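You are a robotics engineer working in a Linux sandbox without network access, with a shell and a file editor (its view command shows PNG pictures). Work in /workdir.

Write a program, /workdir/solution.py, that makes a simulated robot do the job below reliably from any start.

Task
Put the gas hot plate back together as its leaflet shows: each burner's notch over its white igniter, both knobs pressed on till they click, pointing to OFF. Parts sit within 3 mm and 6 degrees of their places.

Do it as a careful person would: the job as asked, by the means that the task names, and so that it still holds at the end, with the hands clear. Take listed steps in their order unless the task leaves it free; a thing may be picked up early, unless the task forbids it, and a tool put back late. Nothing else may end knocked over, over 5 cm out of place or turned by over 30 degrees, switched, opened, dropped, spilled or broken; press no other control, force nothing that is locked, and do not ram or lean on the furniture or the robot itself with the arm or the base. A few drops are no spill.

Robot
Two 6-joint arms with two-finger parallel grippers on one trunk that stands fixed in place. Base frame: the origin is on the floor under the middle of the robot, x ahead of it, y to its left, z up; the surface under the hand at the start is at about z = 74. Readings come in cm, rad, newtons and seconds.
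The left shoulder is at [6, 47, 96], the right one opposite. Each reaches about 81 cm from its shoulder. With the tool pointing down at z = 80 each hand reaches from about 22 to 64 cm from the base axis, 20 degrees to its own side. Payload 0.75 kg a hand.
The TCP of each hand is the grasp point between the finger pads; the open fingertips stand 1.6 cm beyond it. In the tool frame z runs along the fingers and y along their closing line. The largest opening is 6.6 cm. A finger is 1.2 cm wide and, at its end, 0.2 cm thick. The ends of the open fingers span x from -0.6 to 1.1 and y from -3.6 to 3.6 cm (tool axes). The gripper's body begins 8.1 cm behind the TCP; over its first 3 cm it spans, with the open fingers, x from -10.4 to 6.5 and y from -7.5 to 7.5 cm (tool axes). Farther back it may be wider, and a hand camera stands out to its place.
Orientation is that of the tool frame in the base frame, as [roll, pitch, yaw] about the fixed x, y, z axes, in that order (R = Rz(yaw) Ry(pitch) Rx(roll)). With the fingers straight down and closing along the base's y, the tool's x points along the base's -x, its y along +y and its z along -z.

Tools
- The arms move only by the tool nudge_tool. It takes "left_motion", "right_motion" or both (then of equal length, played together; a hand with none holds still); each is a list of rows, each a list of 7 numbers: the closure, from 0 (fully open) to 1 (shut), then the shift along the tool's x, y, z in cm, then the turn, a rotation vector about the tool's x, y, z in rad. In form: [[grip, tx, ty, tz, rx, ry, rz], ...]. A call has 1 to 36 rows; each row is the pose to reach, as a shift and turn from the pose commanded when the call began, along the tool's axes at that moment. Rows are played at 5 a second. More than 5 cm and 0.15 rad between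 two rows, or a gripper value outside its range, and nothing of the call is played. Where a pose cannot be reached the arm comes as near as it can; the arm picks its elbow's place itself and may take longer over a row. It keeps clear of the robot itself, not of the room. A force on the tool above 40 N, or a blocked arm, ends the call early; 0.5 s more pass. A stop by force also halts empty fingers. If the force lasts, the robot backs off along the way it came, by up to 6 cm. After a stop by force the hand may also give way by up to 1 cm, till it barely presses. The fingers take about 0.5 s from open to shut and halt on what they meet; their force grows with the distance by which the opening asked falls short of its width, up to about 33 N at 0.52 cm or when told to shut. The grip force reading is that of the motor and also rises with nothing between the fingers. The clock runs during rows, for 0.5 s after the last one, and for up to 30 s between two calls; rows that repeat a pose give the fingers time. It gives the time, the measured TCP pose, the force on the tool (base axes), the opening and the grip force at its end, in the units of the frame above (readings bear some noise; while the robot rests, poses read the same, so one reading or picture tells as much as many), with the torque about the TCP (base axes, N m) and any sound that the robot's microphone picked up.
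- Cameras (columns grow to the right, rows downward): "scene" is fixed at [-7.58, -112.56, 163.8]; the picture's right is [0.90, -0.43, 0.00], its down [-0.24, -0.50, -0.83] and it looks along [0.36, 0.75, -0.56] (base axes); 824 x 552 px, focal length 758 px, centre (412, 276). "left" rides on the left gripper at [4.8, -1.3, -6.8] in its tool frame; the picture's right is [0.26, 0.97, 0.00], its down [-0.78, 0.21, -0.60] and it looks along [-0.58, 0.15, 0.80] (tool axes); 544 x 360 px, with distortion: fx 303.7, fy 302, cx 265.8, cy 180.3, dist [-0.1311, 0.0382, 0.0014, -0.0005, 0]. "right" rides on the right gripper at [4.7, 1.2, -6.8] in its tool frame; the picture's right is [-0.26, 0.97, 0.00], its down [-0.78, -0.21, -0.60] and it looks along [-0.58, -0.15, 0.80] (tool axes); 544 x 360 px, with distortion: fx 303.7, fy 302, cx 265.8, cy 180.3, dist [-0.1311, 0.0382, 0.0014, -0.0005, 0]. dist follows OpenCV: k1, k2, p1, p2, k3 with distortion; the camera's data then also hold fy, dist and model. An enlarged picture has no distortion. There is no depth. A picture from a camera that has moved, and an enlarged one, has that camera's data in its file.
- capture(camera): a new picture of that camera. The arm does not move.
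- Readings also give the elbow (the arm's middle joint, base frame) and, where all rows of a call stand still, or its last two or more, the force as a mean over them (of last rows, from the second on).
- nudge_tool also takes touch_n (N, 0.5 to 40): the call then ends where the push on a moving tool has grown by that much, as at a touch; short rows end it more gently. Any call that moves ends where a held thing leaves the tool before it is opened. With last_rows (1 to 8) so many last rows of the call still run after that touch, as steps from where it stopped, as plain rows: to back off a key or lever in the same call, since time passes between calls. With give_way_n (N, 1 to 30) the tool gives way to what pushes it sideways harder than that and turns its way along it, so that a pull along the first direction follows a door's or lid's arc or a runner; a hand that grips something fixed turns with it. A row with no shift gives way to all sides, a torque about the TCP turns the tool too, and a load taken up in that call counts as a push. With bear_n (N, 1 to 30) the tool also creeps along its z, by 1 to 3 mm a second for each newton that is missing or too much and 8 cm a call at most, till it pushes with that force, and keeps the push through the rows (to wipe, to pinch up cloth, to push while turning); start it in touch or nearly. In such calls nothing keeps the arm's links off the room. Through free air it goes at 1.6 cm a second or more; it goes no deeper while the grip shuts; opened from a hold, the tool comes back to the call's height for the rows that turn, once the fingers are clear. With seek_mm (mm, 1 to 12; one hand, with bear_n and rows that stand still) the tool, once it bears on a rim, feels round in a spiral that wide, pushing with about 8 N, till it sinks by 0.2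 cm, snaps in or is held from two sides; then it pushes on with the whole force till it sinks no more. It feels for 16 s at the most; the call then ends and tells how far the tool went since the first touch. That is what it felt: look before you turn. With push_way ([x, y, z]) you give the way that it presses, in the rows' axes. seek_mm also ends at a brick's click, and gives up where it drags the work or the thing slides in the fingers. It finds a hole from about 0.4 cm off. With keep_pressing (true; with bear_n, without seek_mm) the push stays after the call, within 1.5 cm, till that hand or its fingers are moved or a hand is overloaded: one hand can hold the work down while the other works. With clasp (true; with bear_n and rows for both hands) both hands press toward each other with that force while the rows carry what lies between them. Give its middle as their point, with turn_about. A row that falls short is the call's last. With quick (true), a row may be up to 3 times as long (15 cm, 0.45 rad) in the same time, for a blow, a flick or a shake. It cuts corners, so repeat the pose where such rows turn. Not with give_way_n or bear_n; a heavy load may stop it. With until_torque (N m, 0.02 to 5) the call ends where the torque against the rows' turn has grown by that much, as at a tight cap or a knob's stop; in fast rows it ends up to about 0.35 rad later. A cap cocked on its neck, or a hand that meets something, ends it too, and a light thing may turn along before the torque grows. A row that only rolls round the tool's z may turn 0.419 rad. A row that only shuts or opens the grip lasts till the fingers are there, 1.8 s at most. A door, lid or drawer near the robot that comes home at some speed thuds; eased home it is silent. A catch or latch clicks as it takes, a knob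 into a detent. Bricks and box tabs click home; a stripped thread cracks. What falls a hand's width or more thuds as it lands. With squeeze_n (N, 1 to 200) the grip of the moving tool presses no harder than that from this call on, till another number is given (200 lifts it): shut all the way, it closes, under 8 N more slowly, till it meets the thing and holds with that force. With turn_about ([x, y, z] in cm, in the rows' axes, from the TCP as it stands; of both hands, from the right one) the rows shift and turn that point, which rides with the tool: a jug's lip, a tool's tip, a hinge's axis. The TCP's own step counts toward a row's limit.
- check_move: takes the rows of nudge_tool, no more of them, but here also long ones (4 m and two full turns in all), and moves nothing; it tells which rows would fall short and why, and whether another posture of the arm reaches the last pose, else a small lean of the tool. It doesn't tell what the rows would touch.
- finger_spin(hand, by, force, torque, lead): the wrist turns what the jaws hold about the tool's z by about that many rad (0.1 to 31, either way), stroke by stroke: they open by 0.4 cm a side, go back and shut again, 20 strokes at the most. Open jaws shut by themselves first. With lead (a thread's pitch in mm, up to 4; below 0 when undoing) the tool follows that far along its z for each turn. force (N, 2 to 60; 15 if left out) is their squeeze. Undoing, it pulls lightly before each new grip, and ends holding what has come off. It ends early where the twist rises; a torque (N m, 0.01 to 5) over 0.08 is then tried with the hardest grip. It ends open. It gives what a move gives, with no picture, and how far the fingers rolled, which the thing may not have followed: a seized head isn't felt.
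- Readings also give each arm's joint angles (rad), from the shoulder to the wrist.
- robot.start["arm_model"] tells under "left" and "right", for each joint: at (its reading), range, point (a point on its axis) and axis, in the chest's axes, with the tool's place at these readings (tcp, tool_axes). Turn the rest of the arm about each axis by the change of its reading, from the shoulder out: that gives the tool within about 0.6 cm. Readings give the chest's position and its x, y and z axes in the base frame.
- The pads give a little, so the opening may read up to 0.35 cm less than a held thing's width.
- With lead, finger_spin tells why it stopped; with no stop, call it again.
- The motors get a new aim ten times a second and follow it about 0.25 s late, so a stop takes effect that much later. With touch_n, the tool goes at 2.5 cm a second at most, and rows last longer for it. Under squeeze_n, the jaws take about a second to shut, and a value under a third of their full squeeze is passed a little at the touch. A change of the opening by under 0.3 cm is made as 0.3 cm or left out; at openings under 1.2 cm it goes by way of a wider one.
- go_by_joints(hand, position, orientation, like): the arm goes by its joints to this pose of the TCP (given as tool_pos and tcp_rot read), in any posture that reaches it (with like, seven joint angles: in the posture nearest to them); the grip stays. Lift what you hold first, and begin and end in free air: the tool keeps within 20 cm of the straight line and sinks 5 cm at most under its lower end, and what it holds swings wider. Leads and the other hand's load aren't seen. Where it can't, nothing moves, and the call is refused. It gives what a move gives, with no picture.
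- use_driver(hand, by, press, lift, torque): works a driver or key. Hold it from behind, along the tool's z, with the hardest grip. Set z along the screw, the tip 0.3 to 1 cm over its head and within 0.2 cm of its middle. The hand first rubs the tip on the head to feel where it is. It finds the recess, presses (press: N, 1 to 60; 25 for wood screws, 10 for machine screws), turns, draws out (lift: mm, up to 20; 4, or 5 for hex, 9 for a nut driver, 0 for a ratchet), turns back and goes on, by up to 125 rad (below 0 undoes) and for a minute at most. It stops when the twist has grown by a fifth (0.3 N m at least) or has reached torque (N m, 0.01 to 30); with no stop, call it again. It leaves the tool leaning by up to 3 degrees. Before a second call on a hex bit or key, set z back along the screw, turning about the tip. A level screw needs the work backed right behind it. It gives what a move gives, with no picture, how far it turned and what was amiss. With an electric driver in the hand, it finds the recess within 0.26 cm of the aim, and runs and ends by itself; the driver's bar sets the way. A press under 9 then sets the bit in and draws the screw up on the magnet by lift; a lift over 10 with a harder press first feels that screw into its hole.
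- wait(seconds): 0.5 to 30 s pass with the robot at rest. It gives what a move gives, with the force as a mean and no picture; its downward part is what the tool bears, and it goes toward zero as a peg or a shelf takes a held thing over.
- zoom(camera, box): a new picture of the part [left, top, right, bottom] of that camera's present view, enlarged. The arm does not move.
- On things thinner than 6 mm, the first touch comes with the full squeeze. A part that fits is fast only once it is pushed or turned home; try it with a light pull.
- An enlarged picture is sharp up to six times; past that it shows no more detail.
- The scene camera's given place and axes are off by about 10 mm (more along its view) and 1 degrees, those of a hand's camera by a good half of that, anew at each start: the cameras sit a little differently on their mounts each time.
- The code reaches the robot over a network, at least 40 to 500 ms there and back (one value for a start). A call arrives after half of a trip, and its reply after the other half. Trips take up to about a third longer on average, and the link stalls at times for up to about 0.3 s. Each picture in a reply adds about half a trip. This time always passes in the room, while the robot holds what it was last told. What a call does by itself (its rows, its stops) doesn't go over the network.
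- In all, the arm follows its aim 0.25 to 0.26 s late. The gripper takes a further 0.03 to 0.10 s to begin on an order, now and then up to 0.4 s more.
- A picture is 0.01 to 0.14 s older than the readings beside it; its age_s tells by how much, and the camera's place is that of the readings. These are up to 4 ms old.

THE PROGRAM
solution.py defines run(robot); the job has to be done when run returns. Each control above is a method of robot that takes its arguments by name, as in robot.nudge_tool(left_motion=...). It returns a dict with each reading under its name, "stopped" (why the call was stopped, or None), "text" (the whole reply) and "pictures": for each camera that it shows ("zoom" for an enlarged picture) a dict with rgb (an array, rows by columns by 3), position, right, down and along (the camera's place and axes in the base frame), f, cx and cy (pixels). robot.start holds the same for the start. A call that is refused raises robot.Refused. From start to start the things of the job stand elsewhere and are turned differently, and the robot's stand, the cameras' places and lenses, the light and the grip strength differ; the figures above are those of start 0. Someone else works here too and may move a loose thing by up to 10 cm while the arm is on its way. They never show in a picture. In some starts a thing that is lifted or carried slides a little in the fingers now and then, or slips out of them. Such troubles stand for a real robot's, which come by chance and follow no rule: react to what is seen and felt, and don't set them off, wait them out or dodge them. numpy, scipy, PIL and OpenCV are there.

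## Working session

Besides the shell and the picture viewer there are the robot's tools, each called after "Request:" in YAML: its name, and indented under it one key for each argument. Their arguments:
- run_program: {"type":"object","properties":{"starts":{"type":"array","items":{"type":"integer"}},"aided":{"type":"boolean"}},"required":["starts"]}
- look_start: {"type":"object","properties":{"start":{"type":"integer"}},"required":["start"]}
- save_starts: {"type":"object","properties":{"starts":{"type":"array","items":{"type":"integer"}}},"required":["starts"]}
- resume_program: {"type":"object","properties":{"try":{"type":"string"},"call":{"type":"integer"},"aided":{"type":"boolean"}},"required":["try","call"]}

Start 0 reads:
time: 0.0
left_tool_pos: [28.36, 5.98, 104.46]
left_tcp_rot: [3.129, -0.007, 3.14]
left_ft_force: [-0.1, -0.4, -0.6]
left_torque: [-0.01, 0.01, 0.01]
left_grip_width: 6.59
left_grasp_force: 0.1
left_joint angles: [1.072, 0.4, 0.0, 1.066, 0.002, 1.689, 1.068]
left_elbow: [14.19, 31.9, 121.3]
right_tool_pos: [31.65, -15.9, 107.54]
right_tcp_rot: [-3.131, -0.009, 3.142]
right_ft_force: [-0.2, 0.6, 0.4]
right_torque: [-0.03, 0.0, 0.01]
right_grip_width: 6.59
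right_grasp_force: 0.0
right_joint angles: [0.88, 0.162, 0.0, 1.312, 0.0, 1.681, 0.88]
right_elbow: [12.79, -38.7, 124.59]
chest position: [0.0, -0.02, 96.01]
chest axes: [[1.0, 0.0, 0.0], [0.0, 1.0, 0.0], [0.0, 0.0, 1.0]]
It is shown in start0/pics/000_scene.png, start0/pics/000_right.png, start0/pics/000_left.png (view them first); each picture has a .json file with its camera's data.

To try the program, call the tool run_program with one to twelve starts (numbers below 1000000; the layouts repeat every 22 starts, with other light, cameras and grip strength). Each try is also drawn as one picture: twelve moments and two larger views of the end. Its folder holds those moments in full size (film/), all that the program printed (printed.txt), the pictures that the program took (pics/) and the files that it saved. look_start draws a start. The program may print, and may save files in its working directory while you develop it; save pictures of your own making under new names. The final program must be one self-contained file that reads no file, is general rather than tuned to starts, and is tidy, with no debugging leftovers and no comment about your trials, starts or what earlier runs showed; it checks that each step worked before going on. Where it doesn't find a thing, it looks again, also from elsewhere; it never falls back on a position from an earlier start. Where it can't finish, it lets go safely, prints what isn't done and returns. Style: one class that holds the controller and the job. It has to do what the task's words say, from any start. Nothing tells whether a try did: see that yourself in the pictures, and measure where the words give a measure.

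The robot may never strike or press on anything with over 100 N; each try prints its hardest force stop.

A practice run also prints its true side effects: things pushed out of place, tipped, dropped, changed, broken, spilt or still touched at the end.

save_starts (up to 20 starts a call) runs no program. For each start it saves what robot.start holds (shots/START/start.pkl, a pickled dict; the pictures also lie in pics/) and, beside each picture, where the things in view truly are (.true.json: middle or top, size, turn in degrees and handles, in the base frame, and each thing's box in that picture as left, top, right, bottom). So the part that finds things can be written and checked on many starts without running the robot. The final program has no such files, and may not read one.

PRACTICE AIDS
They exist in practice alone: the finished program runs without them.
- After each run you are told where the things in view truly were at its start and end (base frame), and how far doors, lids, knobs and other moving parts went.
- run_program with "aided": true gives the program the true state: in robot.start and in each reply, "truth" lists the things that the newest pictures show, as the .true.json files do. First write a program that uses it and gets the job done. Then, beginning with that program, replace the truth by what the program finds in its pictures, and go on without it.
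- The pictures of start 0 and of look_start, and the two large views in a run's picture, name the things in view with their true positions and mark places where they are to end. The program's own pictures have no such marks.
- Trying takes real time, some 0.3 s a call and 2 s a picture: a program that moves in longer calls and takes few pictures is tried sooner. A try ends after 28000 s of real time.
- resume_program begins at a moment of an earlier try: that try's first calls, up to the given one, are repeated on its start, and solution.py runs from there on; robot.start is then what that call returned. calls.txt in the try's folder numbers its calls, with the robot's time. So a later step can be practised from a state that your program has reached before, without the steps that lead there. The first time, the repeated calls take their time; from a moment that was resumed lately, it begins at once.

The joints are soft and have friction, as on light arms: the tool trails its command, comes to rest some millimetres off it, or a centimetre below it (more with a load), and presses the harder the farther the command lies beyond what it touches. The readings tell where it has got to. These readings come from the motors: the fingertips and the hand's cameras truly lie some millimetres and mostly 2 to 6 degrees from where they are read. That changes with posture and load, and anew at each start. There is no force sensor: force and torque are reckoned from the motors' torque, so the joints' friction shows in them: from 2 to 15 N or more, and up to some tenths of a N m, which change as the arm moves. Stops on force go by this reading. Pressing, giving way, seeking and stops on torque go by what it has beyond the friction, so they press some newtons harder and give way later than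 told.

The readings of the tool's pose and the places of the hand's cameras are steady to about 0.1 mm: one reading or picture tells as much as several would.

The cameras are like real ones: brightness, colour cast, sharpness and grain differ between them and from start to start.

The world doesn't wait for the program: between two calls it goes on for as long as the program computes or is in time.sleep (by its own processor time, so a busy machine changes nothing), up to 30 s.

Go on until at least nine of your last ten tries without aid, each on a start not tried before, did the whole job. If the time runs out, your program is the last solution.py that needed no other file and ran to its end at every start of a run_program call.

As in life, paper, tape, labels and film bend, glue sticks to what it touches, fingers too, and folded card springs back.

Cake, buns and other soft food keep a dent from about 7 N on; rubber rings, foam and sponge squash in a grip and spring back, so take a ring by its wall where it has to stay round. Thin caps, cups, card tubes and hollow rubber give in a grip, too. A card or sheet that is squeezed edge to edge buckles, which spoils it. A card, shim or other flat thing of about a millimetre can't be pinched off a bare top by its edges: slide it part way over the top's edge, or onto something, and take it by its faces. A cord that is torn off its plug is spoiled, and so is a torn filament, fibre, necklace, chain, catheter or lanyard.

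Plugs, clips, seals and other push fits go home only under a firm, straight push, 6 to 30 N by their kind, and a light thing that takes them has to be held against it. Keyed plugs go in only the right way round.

```bash
cd /workdir; ls -laR . | head -50; for f in start0/pics/*.json; do echo $f; cat $f; echo; done; nproc; free -g; python -V; pip list 2>/dev/null
```

```text
.:
total 16
drwxr-xr-x  4 agent agent 4096 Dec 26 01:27 .
drwxr-xr-x 22 root  root  4096 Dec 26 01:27 ..
drwxr-xr-x  2 agent agent 4096 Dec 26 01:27 pics
drwxr-xr-x  3 agent agent 4096 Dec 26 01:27 start0

./pics:
total 8
drwxr-xr-x 2 agent agent 4096 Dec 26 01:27 .
drwxr-xr-x 4 agent agent 4096 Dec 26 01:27 ..

./start0:
total 12
drwxr-xr-x 3 agent agent 4096 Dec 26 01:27 .
drwxr-xr-x 4 agent agent 4096 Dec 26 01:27 ..
drwxr-xr-x 2 agent agent 4096 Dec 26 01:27 pics

./start0/pics:
total 1300
drwxr-xr-x 2 agent agent   4096 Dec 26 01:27 .
drwxr-xr-x 3 agent agent   4096 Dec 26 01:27 ..
-rw-r--r-- 1 agent agent    274 Jan  1  1970 000_left.json
-rw-r--r-- 1 agent agent 268014 Jan  1  1970 000_left.png
-rw-r--r-- 1 agent agent    276 Jan  1  1970 000_right.json
-rw-r--r-- 1 agent agent 302264 Jan  1  1970 000_right.png
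-rw-r--r-- 1 agent agent    196 Jan  1  1970 000_scene.json
-rw-r--r-- 1 agent agent 737204 Jan  1  1970 000_scene.png
start0/pics/000_left.json
{"position": [23.52, 4.66, 111.34], "right": [-0.2536, 0.9672, 0.0133], "down": [0.7804, 0.1964, 0.5936], "along": [0.5716, 0.1608, -0.8046], "f": 303.7, "cx": 265.8, "cy": 180.3, "fy": 302.0, "dist": [-0.1311, 0.0382, 0.0014, -0.0005, 0], "model": "radial", "age_s": 0.025}
start0/pics/000_right.json
{"position": [26.96, -14.6, 114.41], "right": [0.2563, 0.9665, -0.011], "down": [0.7802, -0.2001, 0.5928], "along": [0.5707, -0.1605, -0.8054], "f": 303.7, "cx": 265.8, "cy": 180.3, "fy": 302.0, "dist": [-0.1311, 0.0382, 0.0014, -0.0005, 0], "model": "radial", "age_s": 0.042}
start0/pics/000_scene.json
{"position": [-7.58, -112.56, 163.8], "right": [0.9006, -0.4347, 0.0], "down": [-0.2431, -0.5037, -0.829], "along": [0.3603, 0.7466, -0.5593], "f": 758.3, "cx": 412.0, "cy": 276.0, "age_s": 0.021}
2
               total        used        free      shared  buff/cache   available
Mem:               3           0           3           0           0           3
Swap:              0           0           0
Python 3.13.15
```

View /workdir/start0/pics/000_scene.png

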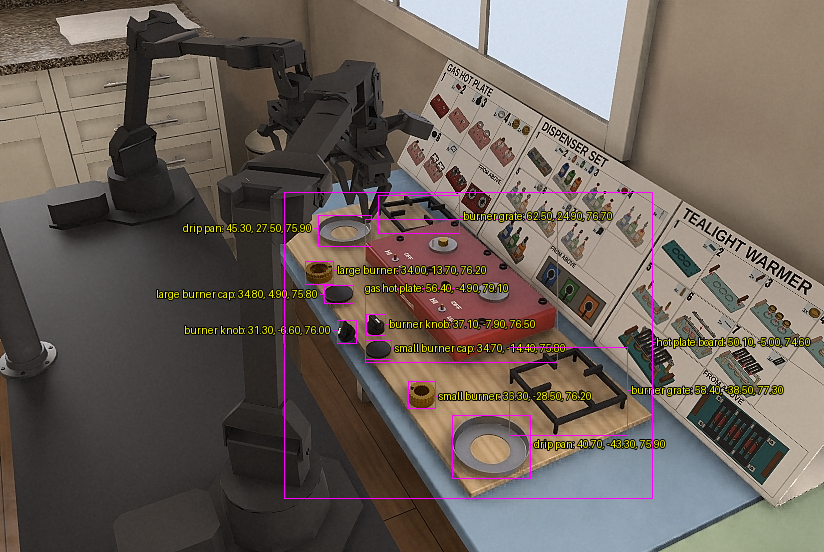

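View /workdir/start0/pics/000_right.png

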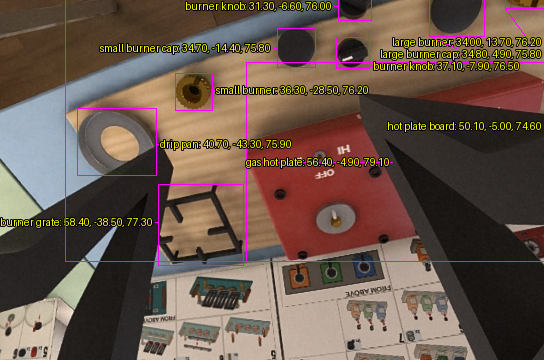

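View /workdir/start0/pics/000_left.png

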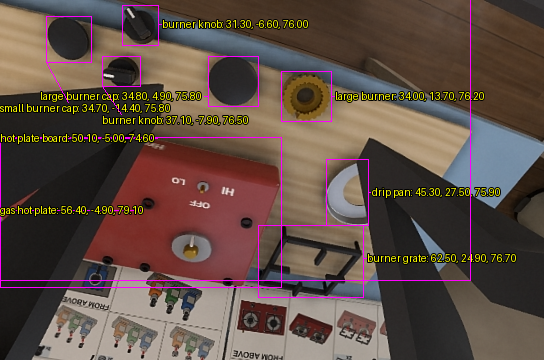

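Request:
save_starts:
  starts: [0,1,2,3,4,5,6,7,8,9,10,11,12,13,14,15,16,17,18,19]

```text
shots/0: start.pkl, pics/000_scene.true.json, pics/000_right.true.json, pics/000_left.true.json
shots/1: start.pkl, pics/000_scene.true.json, pics/000_right.true.json, pics/000_left.true.json
shots/2: start.pkl, pics/000_scene.true.json, pics/000_right.true.json, pics/000_left.true.json
shots/3: start.pkl, pics/000_scene.true.json, pics/000_right.true.json, pics/000_left.true.json
shots/4: start.pkl, pics/000_scene.true.json, pics/000_right.true.json, pics/000_left.true.json
shots/5: start.pkl, pics/000_scene.true.json, pics/000_right.true.json, pics/000_left.true.json
shots/6: start.pkl, pics/000_scene.true.json, pics/000_right.true.json, pics/000_left.true.json
shots/7: start.pkl, pics/000_scene.true.json, pics/000_right.true.json, pics/000_left.true.json
shots/8: start.pkl, pics/000_scene.true.json, pics/000_right.true.json, pics/000_left.true.json
shots/9: start.pkl, pics/000_scene.true.json, pics/000_right.true.json, pics/000_left.true.json
shots/10: start.pkl, pics/000_scene.true.json, pics/000_right.true.json, pics/000_left.true.json
shots/11: start.pkl, pics/000_scene.true.json, pics/000_right.true.json, pics/000_left.true.json
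shots/12: start.pkl, pics/000_scene.true.json, pics/000_right.true.json, pics/000_left.true.json
shots/13: start.pkl, pics/000_scene.true.json, pics/000_right.true.json, pics/000_left.true.json
shots/14: start.pkl, pics/000_scene.true.json, pics/000_right.true.json, pics/000_left.true.json
shots/15: start.pkl, pics/000_scene.true.json, pics/000_right.true.json, pics/000_left.true.json
shots/16: start.pkl, pics/000_scene.true.json, pics/000_right.true.json, pics/000_left.true.json
shots/17: start.pkl, pics/000_scene.true.json, pics/000_right.true.json, pics/000_left.true.json
shots/18: start.pkl, pics/000_scene.true.json, pics/000_right.true.json, pics/000_left.true.json
shots/19: start.pkl, pics/000_scene.true.json, pics/000_right.true.json, pics/000_left.true.json
```

```bash
cd /workdir; ls shots shots/0 shots/0/pics; cat shots/0/pics/*scene.true.json; python -c "
import cv2,scipy,numpy,PIL;print(cv2.__version__,scipy.__version__,numpy.__version__,PIL.__version__)
import pickle
d=pickle.load(open('shots/0/start.pkl','rb'))
for k,v in d.items():
    if k!='pictures': print(k,v)
print({k:{a:(b if a!='rgb' else b.shape) for a,b in v.items()} for k,v in d['pictures'].items()})
"; python -c "import matplotlib"; python -c "import numba"; python -c "import torch"; which gcc
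```

```text
shots:
0
1
10
11
12
13
14
15
16
17
18
19
2
3
4
5
6
7
8
9

shots/0:
pics
start.pkl

shots/0/pics:
000_left.json
000_left.png
000_left.true.json
000_right.json
000_right.png
000_right.true.json
000_scene.json
000_scene.png
000_scene.true.json
{"time_s": 0.0, "things": [{"name": "gas hot plate", "centre": [56.4, -4.9, 79.1], "size": [38.0, 23.6, 7.9], "yaw": -89.0, "tilt": 0, "foot_top_z": [75.2, 83.1], "box": [365, 219, 557, 362]}, {"name": "drip pan", "centre": [45.3, 27.5, 75.9], "size": [12.1, 11.8, 1.5], "yaw": 78.0, "tilt": 0, "foot_top_z": [75.2, 76.7], "box": [318, 215, 371, 246]}, {"name": "large burner", "centre": [34.0, 13.7, 76.2], "size": [5.5, 5.6, 2.0], "yaw": 78.0, "tilt": 0, "foot_top_z": [75.2, 77.2], "box": [305, 261, 333, 284]}, {"name": "large burner cap", "centre": [34.8, 4.9, 75.8], "size": [5.8, 5.8, 1.2], "yaw": 161.0, "tilt": 0, "foot_top_z": [75.2, 76.4], "box": [324, 285, 353, 303]}, {"name": "burner grate", "centre": [62.5, 24.9, 76.7], "size": [14.0, 14.0, 4.2], "yaw": 180.0, "tilt": 5, "foot_top_z": [74.0, 79.4], "box": [378, 195, 459, 233]}, {"name": "drip pan", "centre": [40.7, -43.3, 75.9], "size": [12.1, 11.8, 1.5], "yaw": 106.0, "tilt": 0, "foot_top_z": [75.2, 76.7], "box": [452, 415, 530, 478]}, {"name": "small burner", "centre": [36.3, -28.5, 76.2], "size": [4.3, 4.4, 2.0], "yaw": -135.0, "tilt": 0, "foot_top_z": [75.2, 77.2], "box": [408, 381, 435, 408]}, {"name": "small burner cap", "centre": [34.7, -14.4, 75.8], "size": [4.6, 4.6, 1.2], "yaw": 96.0, "tilt": 0, "foot_top_z": [75.2, 76.4], "box": [365, 340, 391, 359]}, {"name": "burner grate", "centre": [58.4, -38.5, 77.3], "size": [14.0, 14.0, 4.2], "yaw": 89.0, "tilt": 0, "foot_top_z": [75.2, 79.4], "box": [509, 347, 627, 435]}, {"name": "burner knob", "centre": [37.1, -7.9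, 76.5], "size": [3.4, 3.4, 2.7], "yaw": -175.0, "tilt": 0, "foot_top_z": [75.2, 77.9], "box": [366, 314, 385, 335]}, {"name": "burner knob", "centre": [31.3, -6.6, 76.0], "size": [3.4, 3.4, 2.7], "yaw": 134.0, "tilt": 29, "foot_top_z": [73.7, 78.3], "box": [337, 320, 356, 343]}, {"name": "hot plate board", "centre": [50.1, -5.0, 74.6], "size": [88.0, 35.0, 1.2], "yaw": -89.0, "tilt": 0, "foot_top_z": [74.0, 75.2], "box": [284, 192, 652, 498]}]}4.12.0 1.16.1 2.3.5 12.3.0
stopped None
text time: 0.0
left_tool_pos: [28.36, 5.98, 104.46]
left_tcp_rot: [3.129, -0.007, 3.14]
left_ft_force: [-0.1, -0.4, -0.6]
left_torque: [-0.01, 0.01, 0.01]
left_grip_width: 6.59
left_grasp_force: 0.1
left_joint angles: [1.072, 0.4, 0.0, 1.066, 0.002, 1.689, 1.068]
left_elbow: [14.19, 31.9, 121.3]
right_tool_pos: [31.65, -15.9, 107.54]
right_tcp_rot: [-3.131, -0.009, 3.142]
right_ft_force: [-0.2, 0.6, 0.4]
right_torque: [-0.03, 0.0, 0.01]
right_grip_width: 6.59
right_grasp_force: 0.0
right_joint angles: [0.88, 0.162, 0.0, 1.312, 0.0, 1.681, 0.88]
right_elbow: [12.79, -38.7, 124.59]
chest position: [0.0, -0.02, 96.01]
chest axes: [[1.0, 0.0, 0.0], [0.0, 1.0, 0.0], [0.0, 0.0, 1.0]]
time 0.0
left_tool_pos [28.36, 5.98, 104.46]
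left_tcp_rot [3.129, -0.007, 3.14]
left_ft_force [-0.1, -0.4, -0.6]
left_torque [-0.01, 0.01, 0.01]
left_grip_width 6.59
left_grasp_force 0.1
left_joint angles [1.072, 0.4, 0.0, 1.066, 0.002, 1.689, 1.068]
left_elbow [14.19, 31.9, 121.3]
right_tool_pos [31.65, -15.9, 107.54]
right_tcp_rot [-3.131, -0.009, 3.142]
right_ft_force [-0.2, 0.6, 0.4]
right_torque [-0.03, 0.0, 0.01]
right_grip_width 6.59
right_grasp_force 0.0
right_joint angles [0.88, 0.162, 0.0, 1.312, 0.0, 1.681, 0.88]
right_elbow [12.79, -38.7, 124.59]
chest position [0.0, -0.02, 96.01]
chest axes [[1.0, 0.0, 0.0], [0.0, 1.0, 0.0], [0.0, 0.0, 1.0]]
arm_model {'left': {'at': [1.07146, 0.39968, 0.0, 1.06675, 0.00192, 1.68948, 1.06901], 'range': [[-3.05433, 3.05433], [-1.81514, 1.22173], [0.0, 0.0], [0.03491, 3.10669], [-3.05433, 3.05433], [-1.8326, 2.19911], [-3.05433, 3.05433]], 'point': [[6.0, 47.0, -4.81], [6.0, 47.0, 0.0], [6.0, 47.0, 0.0], [14.22, 31.94, 25.32], [23.74, 14.47, 27.4], [28.51, 5.74, 28.44], [28.42, 5.87, 17.97]], 'axis': [[0.0, 0.0, -1.0], [0.8779, 0.4789, 0.0], [0.0, 0.0, 0.0], [0.8779, 0.4789, 0.0], [-0.4763, 0.8731, -0.1042], [0.878, 0.4787, -0.0018], [0.0084, -0.0116, 0.9999]], 'slides': [False, False, False, False, False, False, False], 'tcp': [28.35, 5.98, 8.47], 'tool_axes': [[-1.0, 0.0018, 0.0077], [0.0019, 0.9999, 0.0116], [-0.0076, 0.0116, -0.9999]]}, 'right': {'at': [0.88052, 0.16232, 0.0, 1.31249, 0.00087, 1.68005, 0.87947], 'range': [[-3.05433, 3.05433], [-1.81514, 1.22173], [0.0, 0.0], [0.03491, 3.10669], [-3.05433, 3.05433], [-1.8326, 2.19911], [-3.05433, 3.05433]], 'point': [[6.0, -47.0, -4.8], [6.0, -47.0, 0.0], [6.0, -47.0, 0.0], [12.83, -38.73, 28.64], [25.51, -23.38, 30.56], [31.84, -15.71, 31.52], [31.75, -15.81, 21.05]], 'axis': [[0.0, 0.0, 1.0], [-0.771, 0.6368, 0.0],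 [0.0, 0.0, 0.0], [-0.771, 0.6368, 0.0], [0.6338, 0.7675, 0.0959], [-0.7711, 0.6367, 0.0008], [-0.009, -0.0096, -0.9999]], 'slides': [False, False, False, False, False, False, False], 'tcp': [31.67, -15.9, 11.55], 'tool_axes': [[-1.0, -0.0003, 0.0082], [-0.0003, 1.0, -0.0096], [-0.0082, -0.0096, -0.9999]]}}
{'scene': {'position': array([  -7.58, -112.56,  163.8 ]), 'right': array([ 0.9006, -0.4347,  0.    ]), 'down': array([-0.2431, -0.5037, -0.829 ]), 'along': array([ 0.3603,  0.7466, -0.5593]), 'f': 758.3, 'cx': 412.0, 'cy': 276.0, 'age_s': 0.021, 'rgb': (552, 824, 3)}, 'right': {'position': array([ 26.96, -14.6 , 114.41]), 'right': array([ 0.2563,  0.9665, -0.011 ]), 'down': array([ 0.7802, -0.2001,  0.5928]), 'along': array([ 0.5707, -0.1605, -0.8054]), 'f': 303.7, 'cx': 265.8, 'cy': 180.3, 'fy': 302.0, 'dist': array([-0.1311,  0.0382,  0.0014, -0.0005,  0.    ]), 'model': 'radial', 'age_s': 0.042, 'rgb': (360, 544, 3)}, 'left': {'position': array([ 23.52,   4.66, 111.34]), 'right': array([-0.2536,  0.9672,  0.0133]), 'down': array([0.7804, 0.1964, 0.5936]), 'along': array([ 0.5716,  0.1608, -0.8046]), 'f': 303.7, 'cx': 265.8, 'cy': 180.3, 'fy': 302.0, 'dist': array([-0.1311,  0.0382,  0.0014, -0.0005,  0.    ]), 'model': 'radial', 'age_s': 0.025, 'rgb': (360, 544, 3)}}Traceback (most recent call last):
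  File "<string>", line 1, in <module>
    import matplotlib
ModuleNotFoundError: No module named 'matplotlib'
Traceback (most recent call last):
  File "<string>", line 1, in <module>
    import numba
ModuleNotFoundError: No module named 'numba'
Traceback (most recent call last):
  File "<string>", line 1, in <module>
    import torch
ModuleNotFoundError: No module named 'torch'
which: no gcc in (/usr/local/sbin:/usr/local/bin:/usr/sbin:/usr/bin:/sbin:/bin)
```

```bash
cd /workdir; mkdir -p v; cat > mont.py <<'E'
import cv2,sys,numpy as np
def mont(ims,cols,out,scale=1,labels=None):
    ims=[cv2.imread(i) if isinstance(i,str) else i for i in ims]
    ims=[cv2.resize(i,None,fx=scale,fy=scale,interpolation=cv2.INTER_AREA if scale<1 else cv2.INTER_CUBIC) for i in ims]
    h=max(i.shape[0] for i in ims);w=max(i.shape[1] for i in ims)
    rows=(len(ims)+cols-1)//cols
    M=np.zeros((rows*h,cols*w,3),np.uint8)
    for k,i in enumerate(ims):
        if i.ndim==2:i=cv2.cvtColor(i,cv2.COLOR_GRAY2BGR)
        r,c=divmod(k,cols);M[r*h:r*h+i.shape[0],c*w:c*w+i.shape[1]]=i
        if labels: cv2.putText(M,str(labels[k]),(c*w+4,r*h+16),0,0.55,(0,255,255),2)
    cv2.imwrite(out,M)
if __name__=='__main__':
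    mont(sys.argv[4:],int(sys.argv[2]),sys.argv[1],float(sys.argv[3]),[a.split('/')[-1][:-4] for a in sys.argv[4:]])
E
python -c "
from mont import *
mont([f'shots/{i}/pics/000_scene.png' for i in range(0,6)],2,'v/a.png',1,range(6))
mont([f'shots/{i}/pics/000_scene.png' for i in range(6,18)],3,'v/b.png',0.75,range(6,18))
import json
for s in range(20):
    print('---',s)
    for t in json.load(open(f'shots/{s}/pics/000_scene.true.json'))['things']:
        print(' ',t['name'],t['centre'],t['size'],t['yaw'],t['tilt'],t['foot_top_z'])
" > v/truth.txt; head -80 v/truth.txt
```

```text
--- 0
  gas hot plate [56.4, -4.9, 79.1] [38.0, 23.6, 7.9] -89.0 0 [75.2, 83.1]
  drip pan [45.3, 27.5, 75.9] [12.1, 11.8, 1.5] 78.0 0 [75.2, 76.7]
  large burner [34.0, 13.7, 76.2] [5.5, 5.6, 2.0] 78.0 0 [75.2, 77.2]
  large burner cap [34.8, 4.9, 75.8] [5.8, 5.8, 1.2] 161.0 0 [75.2, 76.4]
  burner grate [62.5, 24.9, 76.7] [14.0, 14.0, 4.2] 180.0 5 [74.0, 79.4]
  drip pan [40.7, -43.3, 75.9] [12.1, 11.8, 1.5] 106.0 0 [75.2, 76.7]
  small burner [36.3, -28.5, 76.2] [4.3, 4.4, 2.0] -135.0 0 [75.2, 77.2]
  small burner cap [34.7, -14.4, 75.8] [4.6, 4.6, 1.2] 96.0 0 [75.2, 76.4]
  burner grate [58.4, -38.5, 77.3] [14.0, 14.0, 4.2] 89.0 0 [75.2, 79.4]
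  burner knob [37.1, -7.9, 76.5] [3.4, 3.4, 2.7] -175.0 0 [75.2, 77.9]
  burner knob [31.3, -6.6, 76.0] [3.4, 3.4, 2.7] 134.0 29 [73.7, 78.3]
  hot plate board [50.1, -5.0, 74.6] [88.0, 35.0, 1.2] -89.0 0 [74.0, 75.2]
--- 1
  gas hot plate [62.1, -10.8, 79.1] [38.0, 23.6, 7.9] -91.0 0 [75.2, 83.1]
  drip pan [46.9, 24.7, 75.9] [12.1, 11.8, 1.5] -75.0 0 [75.2, 76.7]
  large burner [38.0, 7.7, 76.0] [5.5, 5.6, 2.0] -115.0 24 [73.6, 78.4]
  large burner cap [44.0, -0.5, 75.8] [5.8, 5.8, 1.2] -91.0 0 [75.2, 76.4]
  burner grate [64.2, 26.1, 77.3] [14.0, 14.0, 4.2] -104.0 0 [75.2, 79.4]
  drip pan [41.6, -47.0, 75.9] [12.1, 11.8, 1.5] 148.0 0 [75.2, 76.7]
  small burner [56.8, -35.3, 76.2] [4.3, 4.4, 2.0] -175.0 0 [75.2, 77.2]
  small burner cap [43.6, -21.9, 75.8] [4.6, 4.6, 1.2] -91.0 0 [75.2, 76.4]
  burner grate [62.8, -46.6, 77.3] [14.0, 14.0, 4.2] 1.0 0 [75.2, 79.4]
  burner knob [47.1, -8.9, 76.5] [3.4, 3.4, 2.7] 100.0 0 [75.2, 77.9]
  burner knob [40.0, -12.5, 76.5] [3.4, 3.4, 2.7] -88.0 0 [75.2, 77.9]
  hot plate board [55.8, -10.7, 74.6] [88.0, 35.0, 1.2] -91.0 0 [74.0, 75.2]
--- 2
  gas hot plate [52.9, 3.4, 79.1] [38.0, 23.6, 7.9] -90.0 0 [75.2, 83.1]
  drip pan [35.6, 37.2, 75.9] [12.1, 11.8, 1.5] 14.0 0 [75.2, 76.7]
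  large burner [34.7, 22.5, 76.2] [5.5, 5.6, 2.0] -130.0 0 [75.2, 77.2]
  large burner cap [33.8, 9.3, 75.8] [5.8, 5.8, 1.2] -60.0 0 [75.2, 76.4]
  burner grate [55.8, 44.4, 76.7] [14.0, 14.0, 4.2] -50.0 5 [74.0, 79.4]
  drip pan [34.5, -30.9, 75.9] [12.1, 11.8, 1.5] 2.0 0 [75.2, 76.7]
  small burner [34.6, -15.5, 76.2] [4.3, 4.4, 2.0] -50.0 0 [75.2, 77.2]
  small burner cap [34.6, -7.9, 75.8] [4.6, 4.6, 1.2] -90.0 0 [75.2, 76.4]
  burner grate [53.0, -37.8, 76.7] [14.0, 14.0, 4.2] 168.0 5 [74.0, 79.4]
  burner knob [27.8, -7.7, 76.0] [3.4, 3.4, 2.7] 21.0 31 [73.7, 78.3]
  burner knob [29.5, -1.2, 76.5] [3.4, 3.4, 2.7] -20.0 0 [75.2, 77.9]
  hot plate board [46.6, 3.4, 74.6] [88.0, 35.0, 1.2] -90.0 0 [74.0, 75.2]
--- 3
  gas hot plate [61.0, -0.9, 79.1] [38.0, 23.6, 7.9] -90.0 0 [75.2, 83.1]
  drip pan [44.1, 35.0, 75.9] [12.1, 11.8, 1.5] 140.0 0 [75.2, 76.7]
  large burner [38.4, 18.4, 76.2] [5.5, 5.6, 2.0] 49.0 0 [75.2, 77.2]
  large burner cap [42.8, 9.2, 75.8] [5.8, 5.8, 1.2] -90.0 0 [75.2, 76.4]
  burner grate [65.6, 31.9, 77.3] [14.0, 14.0, 4.2] -14.0 0 [75.2, 79.4]
  drip pan [45.5, -35.4, 75.9] [12.1, 11.8, 1.5] 21.0 0 [75.2, 76.7]
  small burner [40.1, -21.5, 76.2] [4.3, 4.4, 2.0] -157.0 0 [75.2, 77.2]
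  small burner cap [39.8, -12.5, 75.8] [4.6, 4.6, 1.2] -114.0 0 [75.2, 76.4]
  burner grate [67.1, -28.8, 76.7] [14.0, 14.0, 4.2] 90.0 5 [74.0, 79.4]
  burner knob [35.9, -5.3, 76.0] [3.4, 3.4, 2.7] 110.0 35 [73.6, 78.4]
  burner knob [42.7, -5.3, 76.5] [3.4, 3.4, 2.7] -20.0 0 [75.2, 77.9]
  hot plate board [54.7, -0.9, 74.6] [88.0, 35.0, 1.2] -90.0 0 [74.0, 75.2]
--- 4
  gas hot plate [52.8, -5.6, 79.1] [38.0, 23.6, 7.9] -89.0 0 [75.2, 83.1]
  drip pan [33.7, 29.7, 75.9] [12.1, 11.8, 1.5] -113.0 0 [75.2, 76.7]
  large burner [34.1, 13.0, 76.2] [5.5, 5.6, 2.0] -129.0 0 [75.2, 77.2]
  large burner cap [34.3, 4.0, 75.8] [5.8, 5.8, 1.2] -89.0 0 [75.2, 76.4]
  burner grate [51.3, 30.6, 77.3] [14.0, 14.0, 4.2] -88.0 0 [75.2, 79.4]
  drip pan [38.2, -39.1, 75.9] [12.1, 11.8, 1.5] 102.0 0 [75.2, 76.7]
  small burner [31.8, -27.5, 76.2] [4.3, 4.4, 2.0] -35.0 0 [75.2, 77.2]
  small burner cap [29.4, -17.0, 75.8] [4.6, 4.6, 1.2] 155.0 0 [75.2, 76.5]
  burner grate [55.8, -36.5, 77.3] [14.0, 14.0, 4.2] -89.0 0 [75.2, 79.4]
  burner knob [27.4, 2.3, 76.0] [3.4, 3.4, 2.7] -89.0 27 [74.0, 78.0]
  burner knob [27.8, -3.8, 76.0] [3.4, 3.4, 2.7] 160.0 35 [73.7, 78.4]
  hot plate board [46.6, -5.7, 74.6] [88.0, 35.0, 1.2] -89.0 0 [74.0, 75.2]
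--- 5
  gas hot plate [52.6, 1.1, 79.1] [38.0, 23.6, 7.9] -89.0 0 [75.2, 83.1]
  drip pan [32.3, 36.9, 75.9] [12.1, 11.8, 1.5] 123.0 0 [75.2, 76.7]
  large burner [34.5, 18.9, 76.2] [5.5, 5.6, 2.0] -14.0 0 [75.2, 77.2]
  large burner cap [34.2, 10.9, 75.8] [5.8, 5.8, 1.2] -89.0 0 [75.2, 76.4]
  burner grate [55.3, 34.8, 77.3] [14.0, 14.0, 4.2] -116.0 0 [75.2, 79.4]
  drip pan [32.8, -33.9, 75.9] [12.1, 11.8, 1.5] -121.0 0 [75.2, 76.7]
  small burner [31.5, -18.1, 76.2] [4.3, 4.4, 2.0] 59.0 0 [75.2, 77.2]
  small burner cap [31.3, -10.3, 75.8] [4.6, 4.6, 1.2] -16.0 0 [75.2, 76.4]
  burner grate [55.9, -39.2, 76.7] [14.0, 14.0, 4.2] 15.0 5 [74.0, 79.4]
  burner knob [33.2, 3.8, 76.5] [3.4, 3.4, 2.7] 7.0 0 [75.2, 77.9]
  burner knob [34.3, -3.5, 76.5] [3.4, 3.4, 2.7] -19.0 0 [75.2, 77.9]
  hot plate board [46.3, 1.1, 74.6] [88.0, 35.0, 1.2] -89.0 0 [74.0, 75.2]
--- 6
  gas hot plate [63.0, -3.9, 79.1] [38.0, 23.6, 7.9] -91.0 0 [75.2, 83.1]
```

View /workdir/v/a.png

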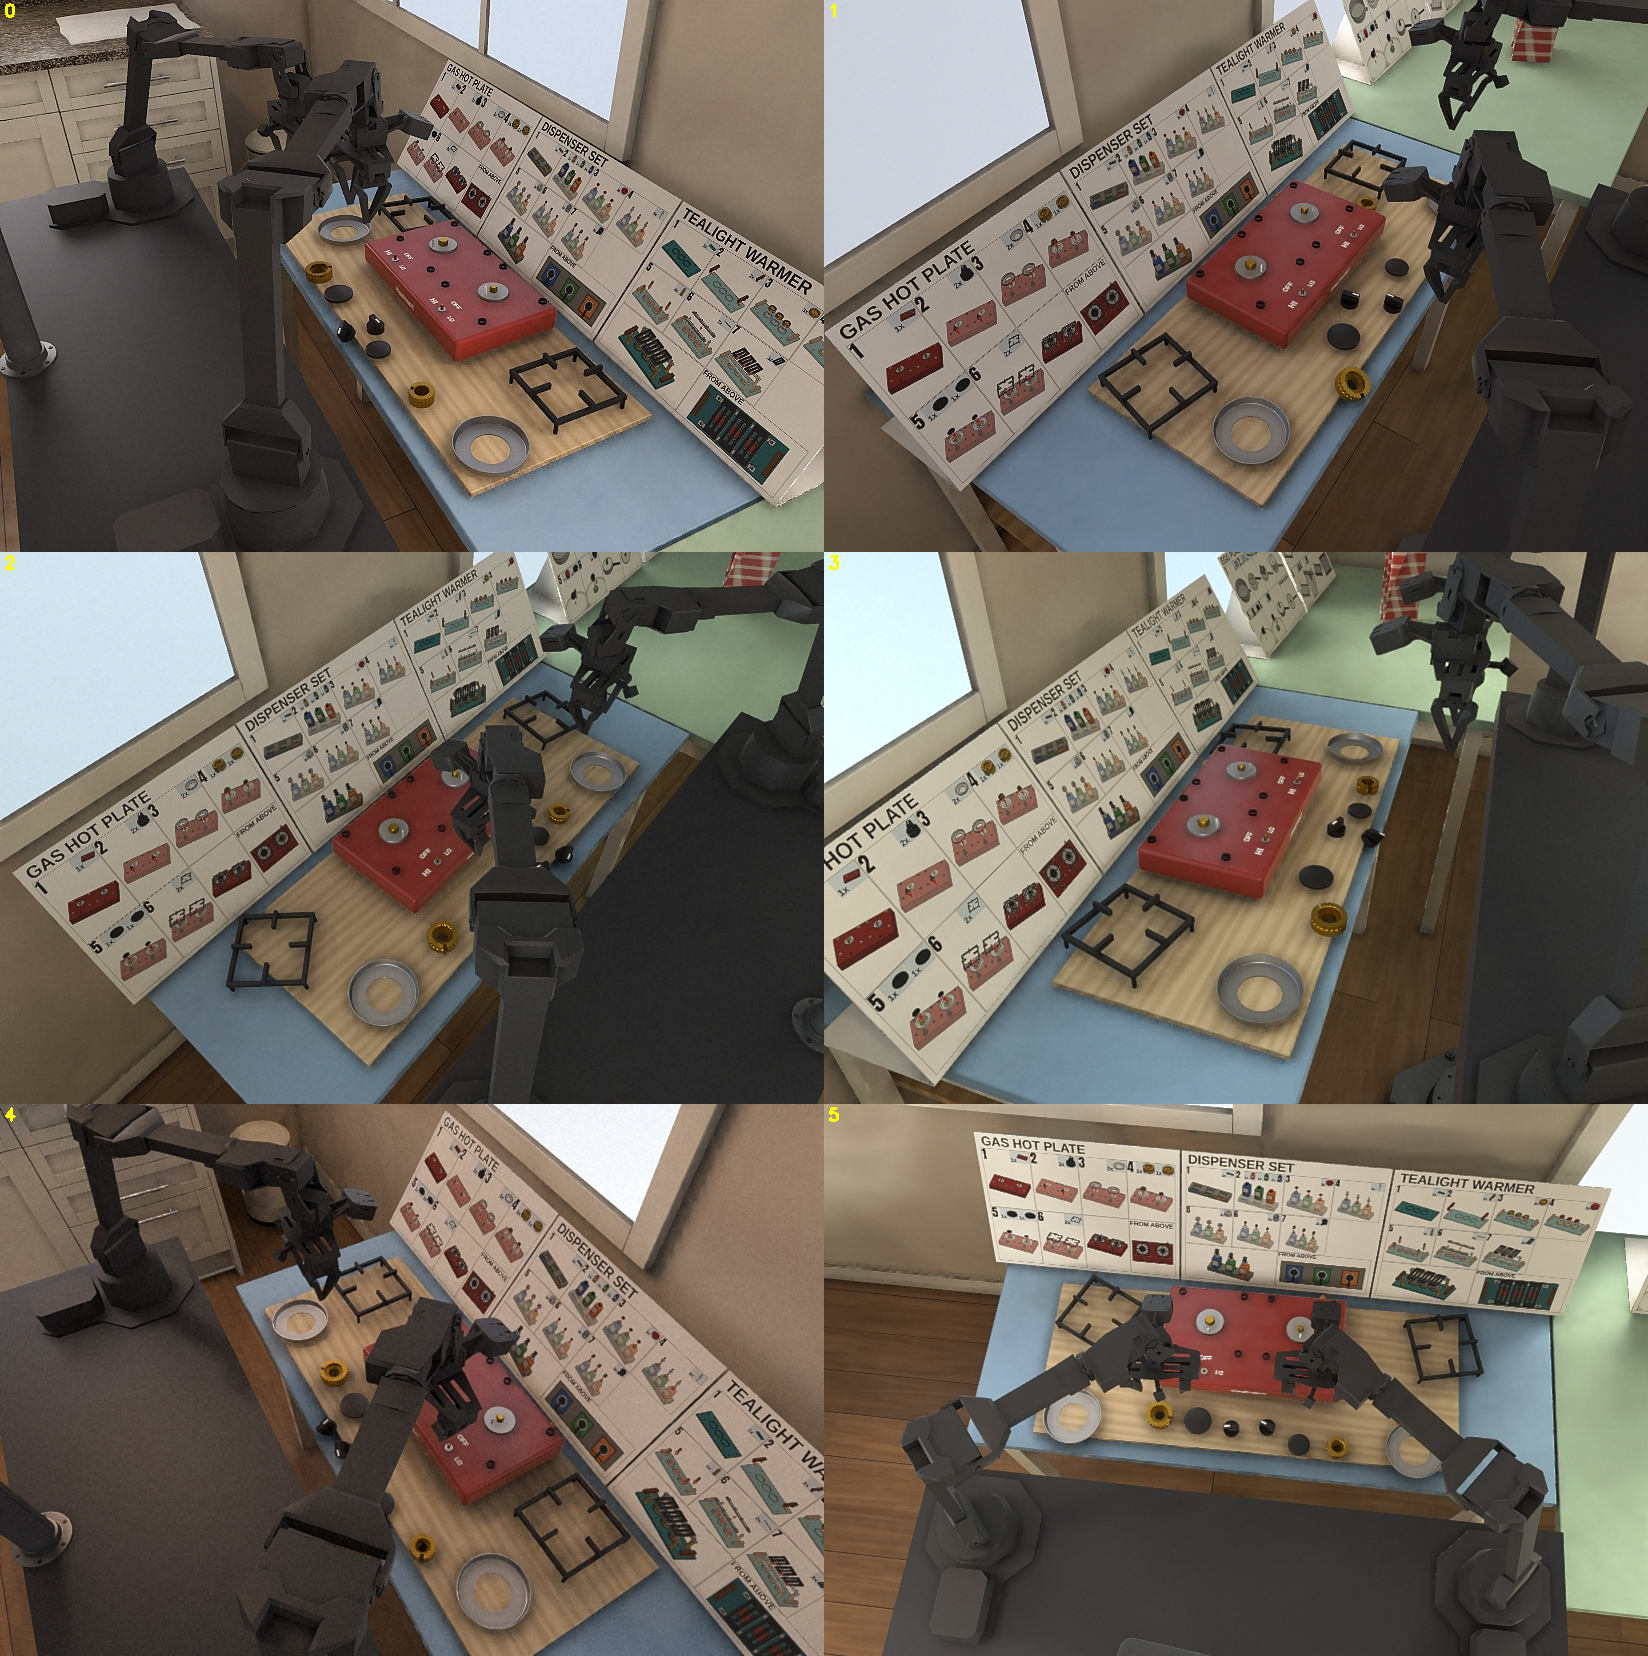

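View /workdir/v/b.png

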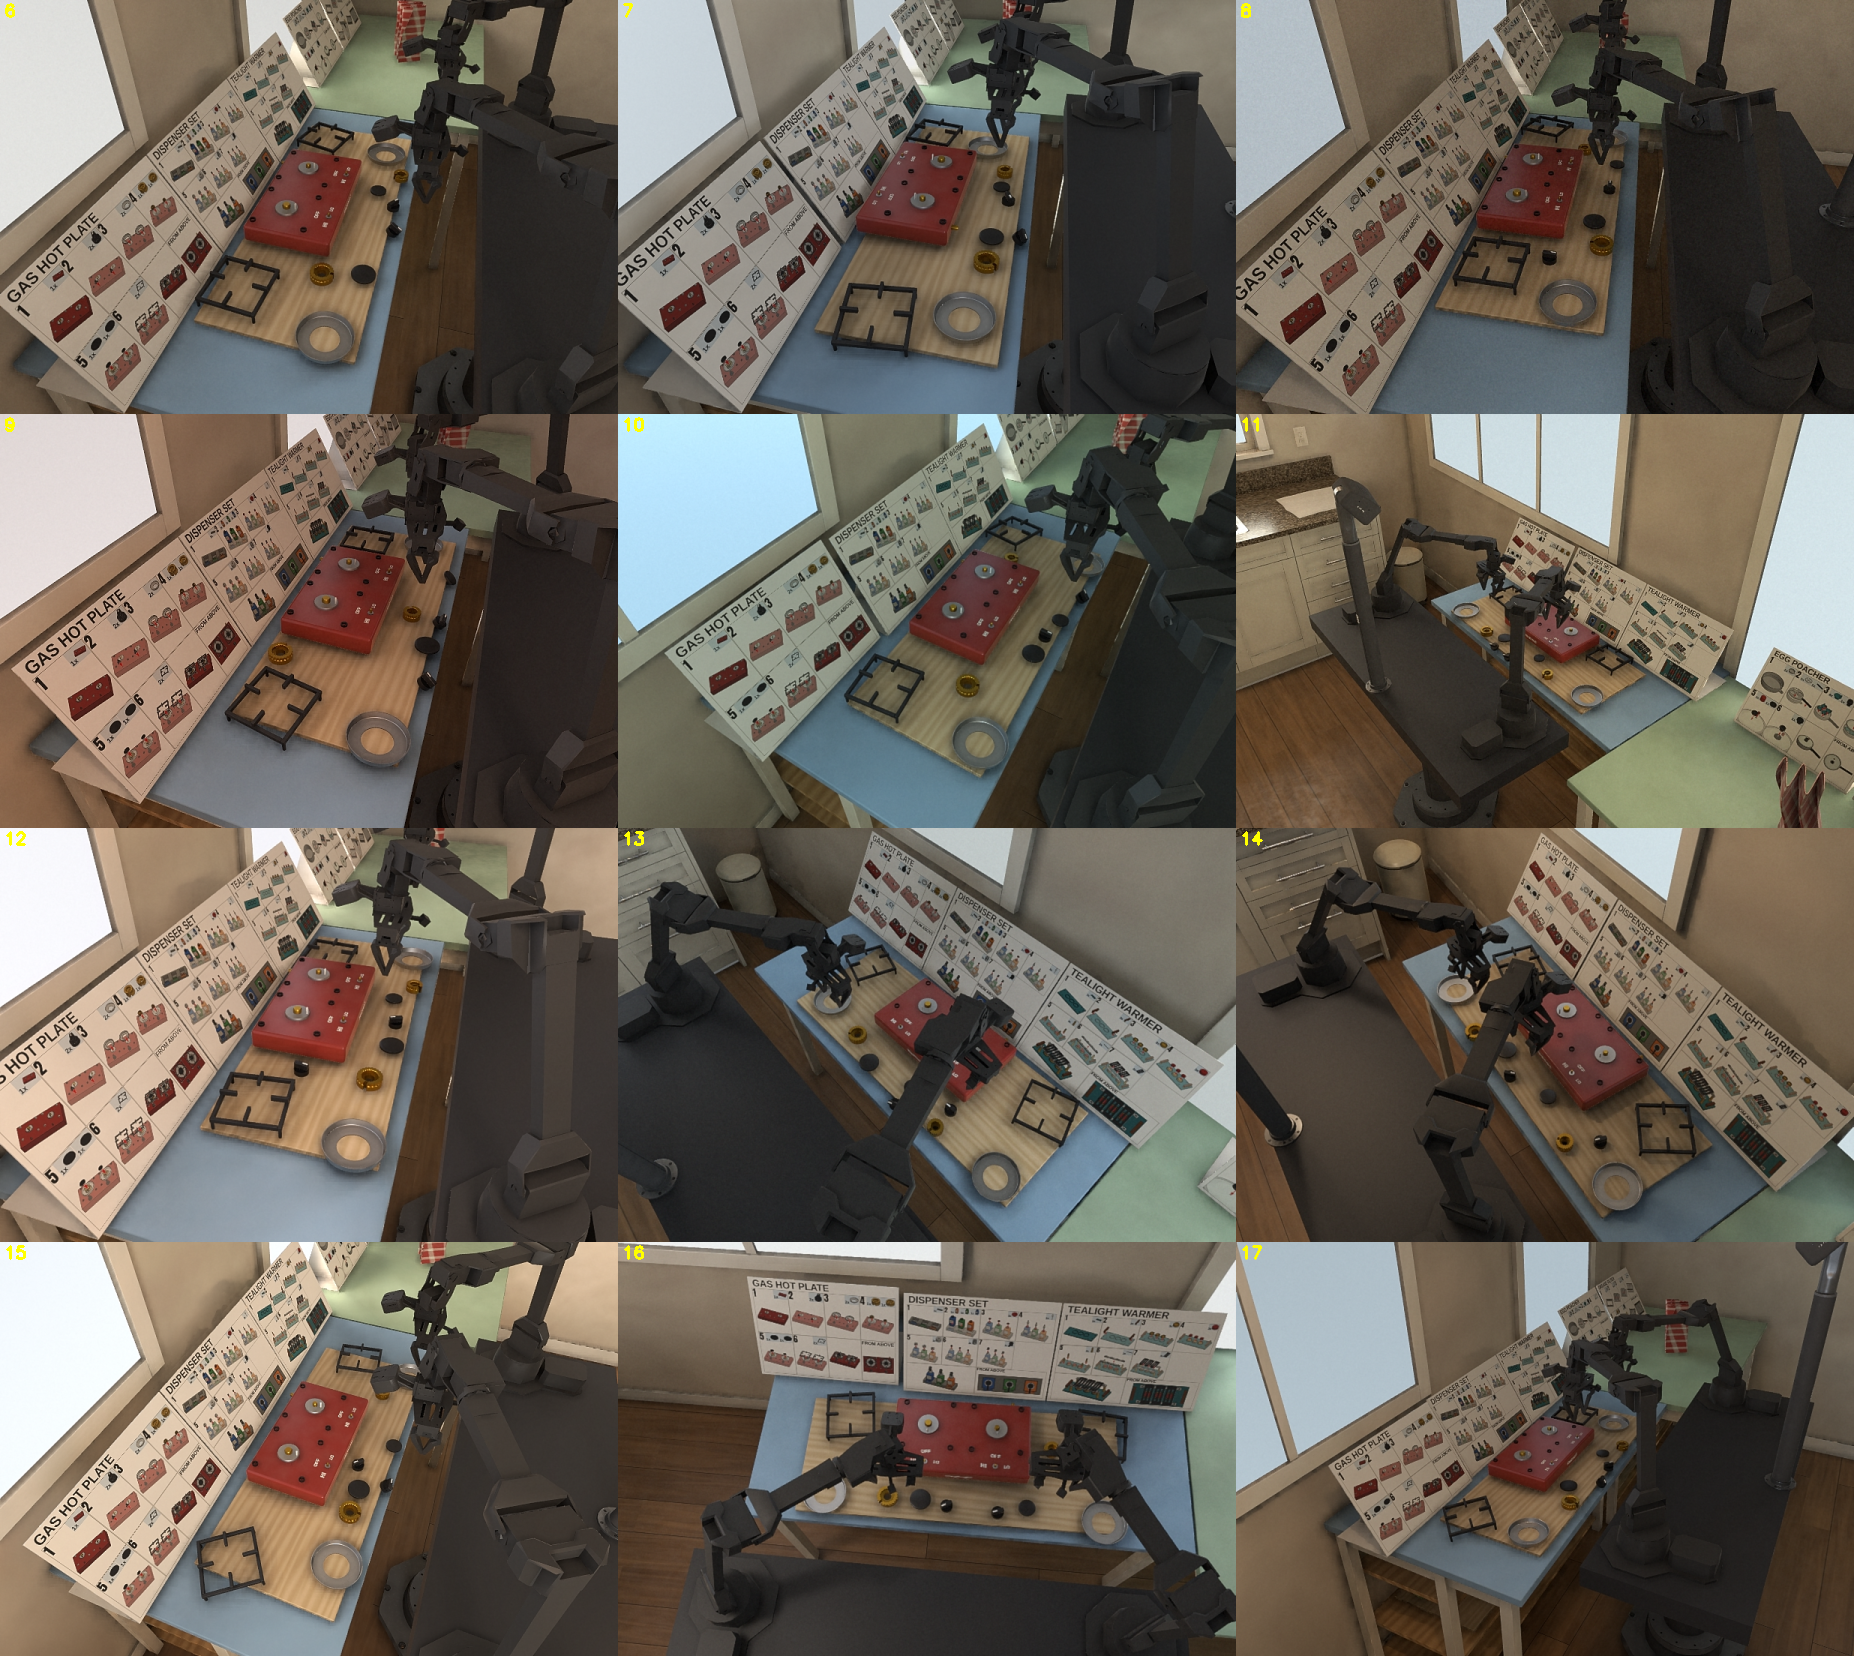

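Request:
save_starts:
  starts: [20,21,22,23,24,25,26,27,28,29,30,31,32,33,34,35,36,37,38,39]

```text
shots/20: start.pkl, pics/000_scene.true.json, pics/000_right.true.json, pics/000_left.true.json
shots/21: start.pkl, pics/000_scene.true.json, pics/000_right.true.json, pics/000_left.true.json
shots/22: start.pkl, pics/000_scene.true.json, pics/000_right.true.json, pics/000_left.true.json
shots/23: start.pkl, pics/000_scene.true.json, pics/000_right.true.json, pics/000_left.true.json
shots/24: start.pkl, pics/000_scene.true.json, pics/000_right.true.json, pics/000_left.true.json
shots/25: start.pkl, pics/000_scene.true.json, pics/000_right.true.json, pics/000_left.true.json
shots/26: start.pkl, pics/000_scene.true.json, pics/000_right.true.json, pics/000_left.true.json
shots/27: start.pkl, pics/000_scene.true.json, pics/000_right.true.json, pics/000_left.true.json
shots/28: start.pkl, pics/000_scene.true.json, pics/000_right.true.json, pics/000_left.true.json
shots/29: start.pkl, pics/000_scene.true.json, pics/000_right.true.json, pics/000_left.true.json
shots/30: start.pkl, pics/000_scene.true.json, pics/000_right.true.json, pics/000_left.true.json
shots/31: start.pkl, pics/000_scene.true.json, pics/000_right.true.json, pics/000_left.true.json
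shots/32: start.pkl, pics/000_scene.true.json, pics/000_right.true.json, pics/000_left.true.json
shots/33: start.pkl, pics/000_scene.true.json, pics/000_right.true.json, pics/000_left.true.json
shots/34: start.pkl, pics/000_scene.true.json, pics/000_right.true.json, pics/000_left.true.json
shots/35: start.pkl, pics/000_scene.true.json, pics/000_right.true.json, pics/000_left.true.json
shots/36: start.pkl, pics/000_scene.true.json, pics/000_right.true.json, pics/000_left.true.json
shots/37: start.pkl, pics/000_scene.true.json, pics/000_right.true.json, pics/000_left.true.json
shots/38: start.pkl, pics/000_scene.true.json, pics/000_right.true.json, pics/000_left.true.json
shots/39: start.pkl, pics/000_scene.true.json, pics/000_right.true.json, pics/000_left.true.json
```

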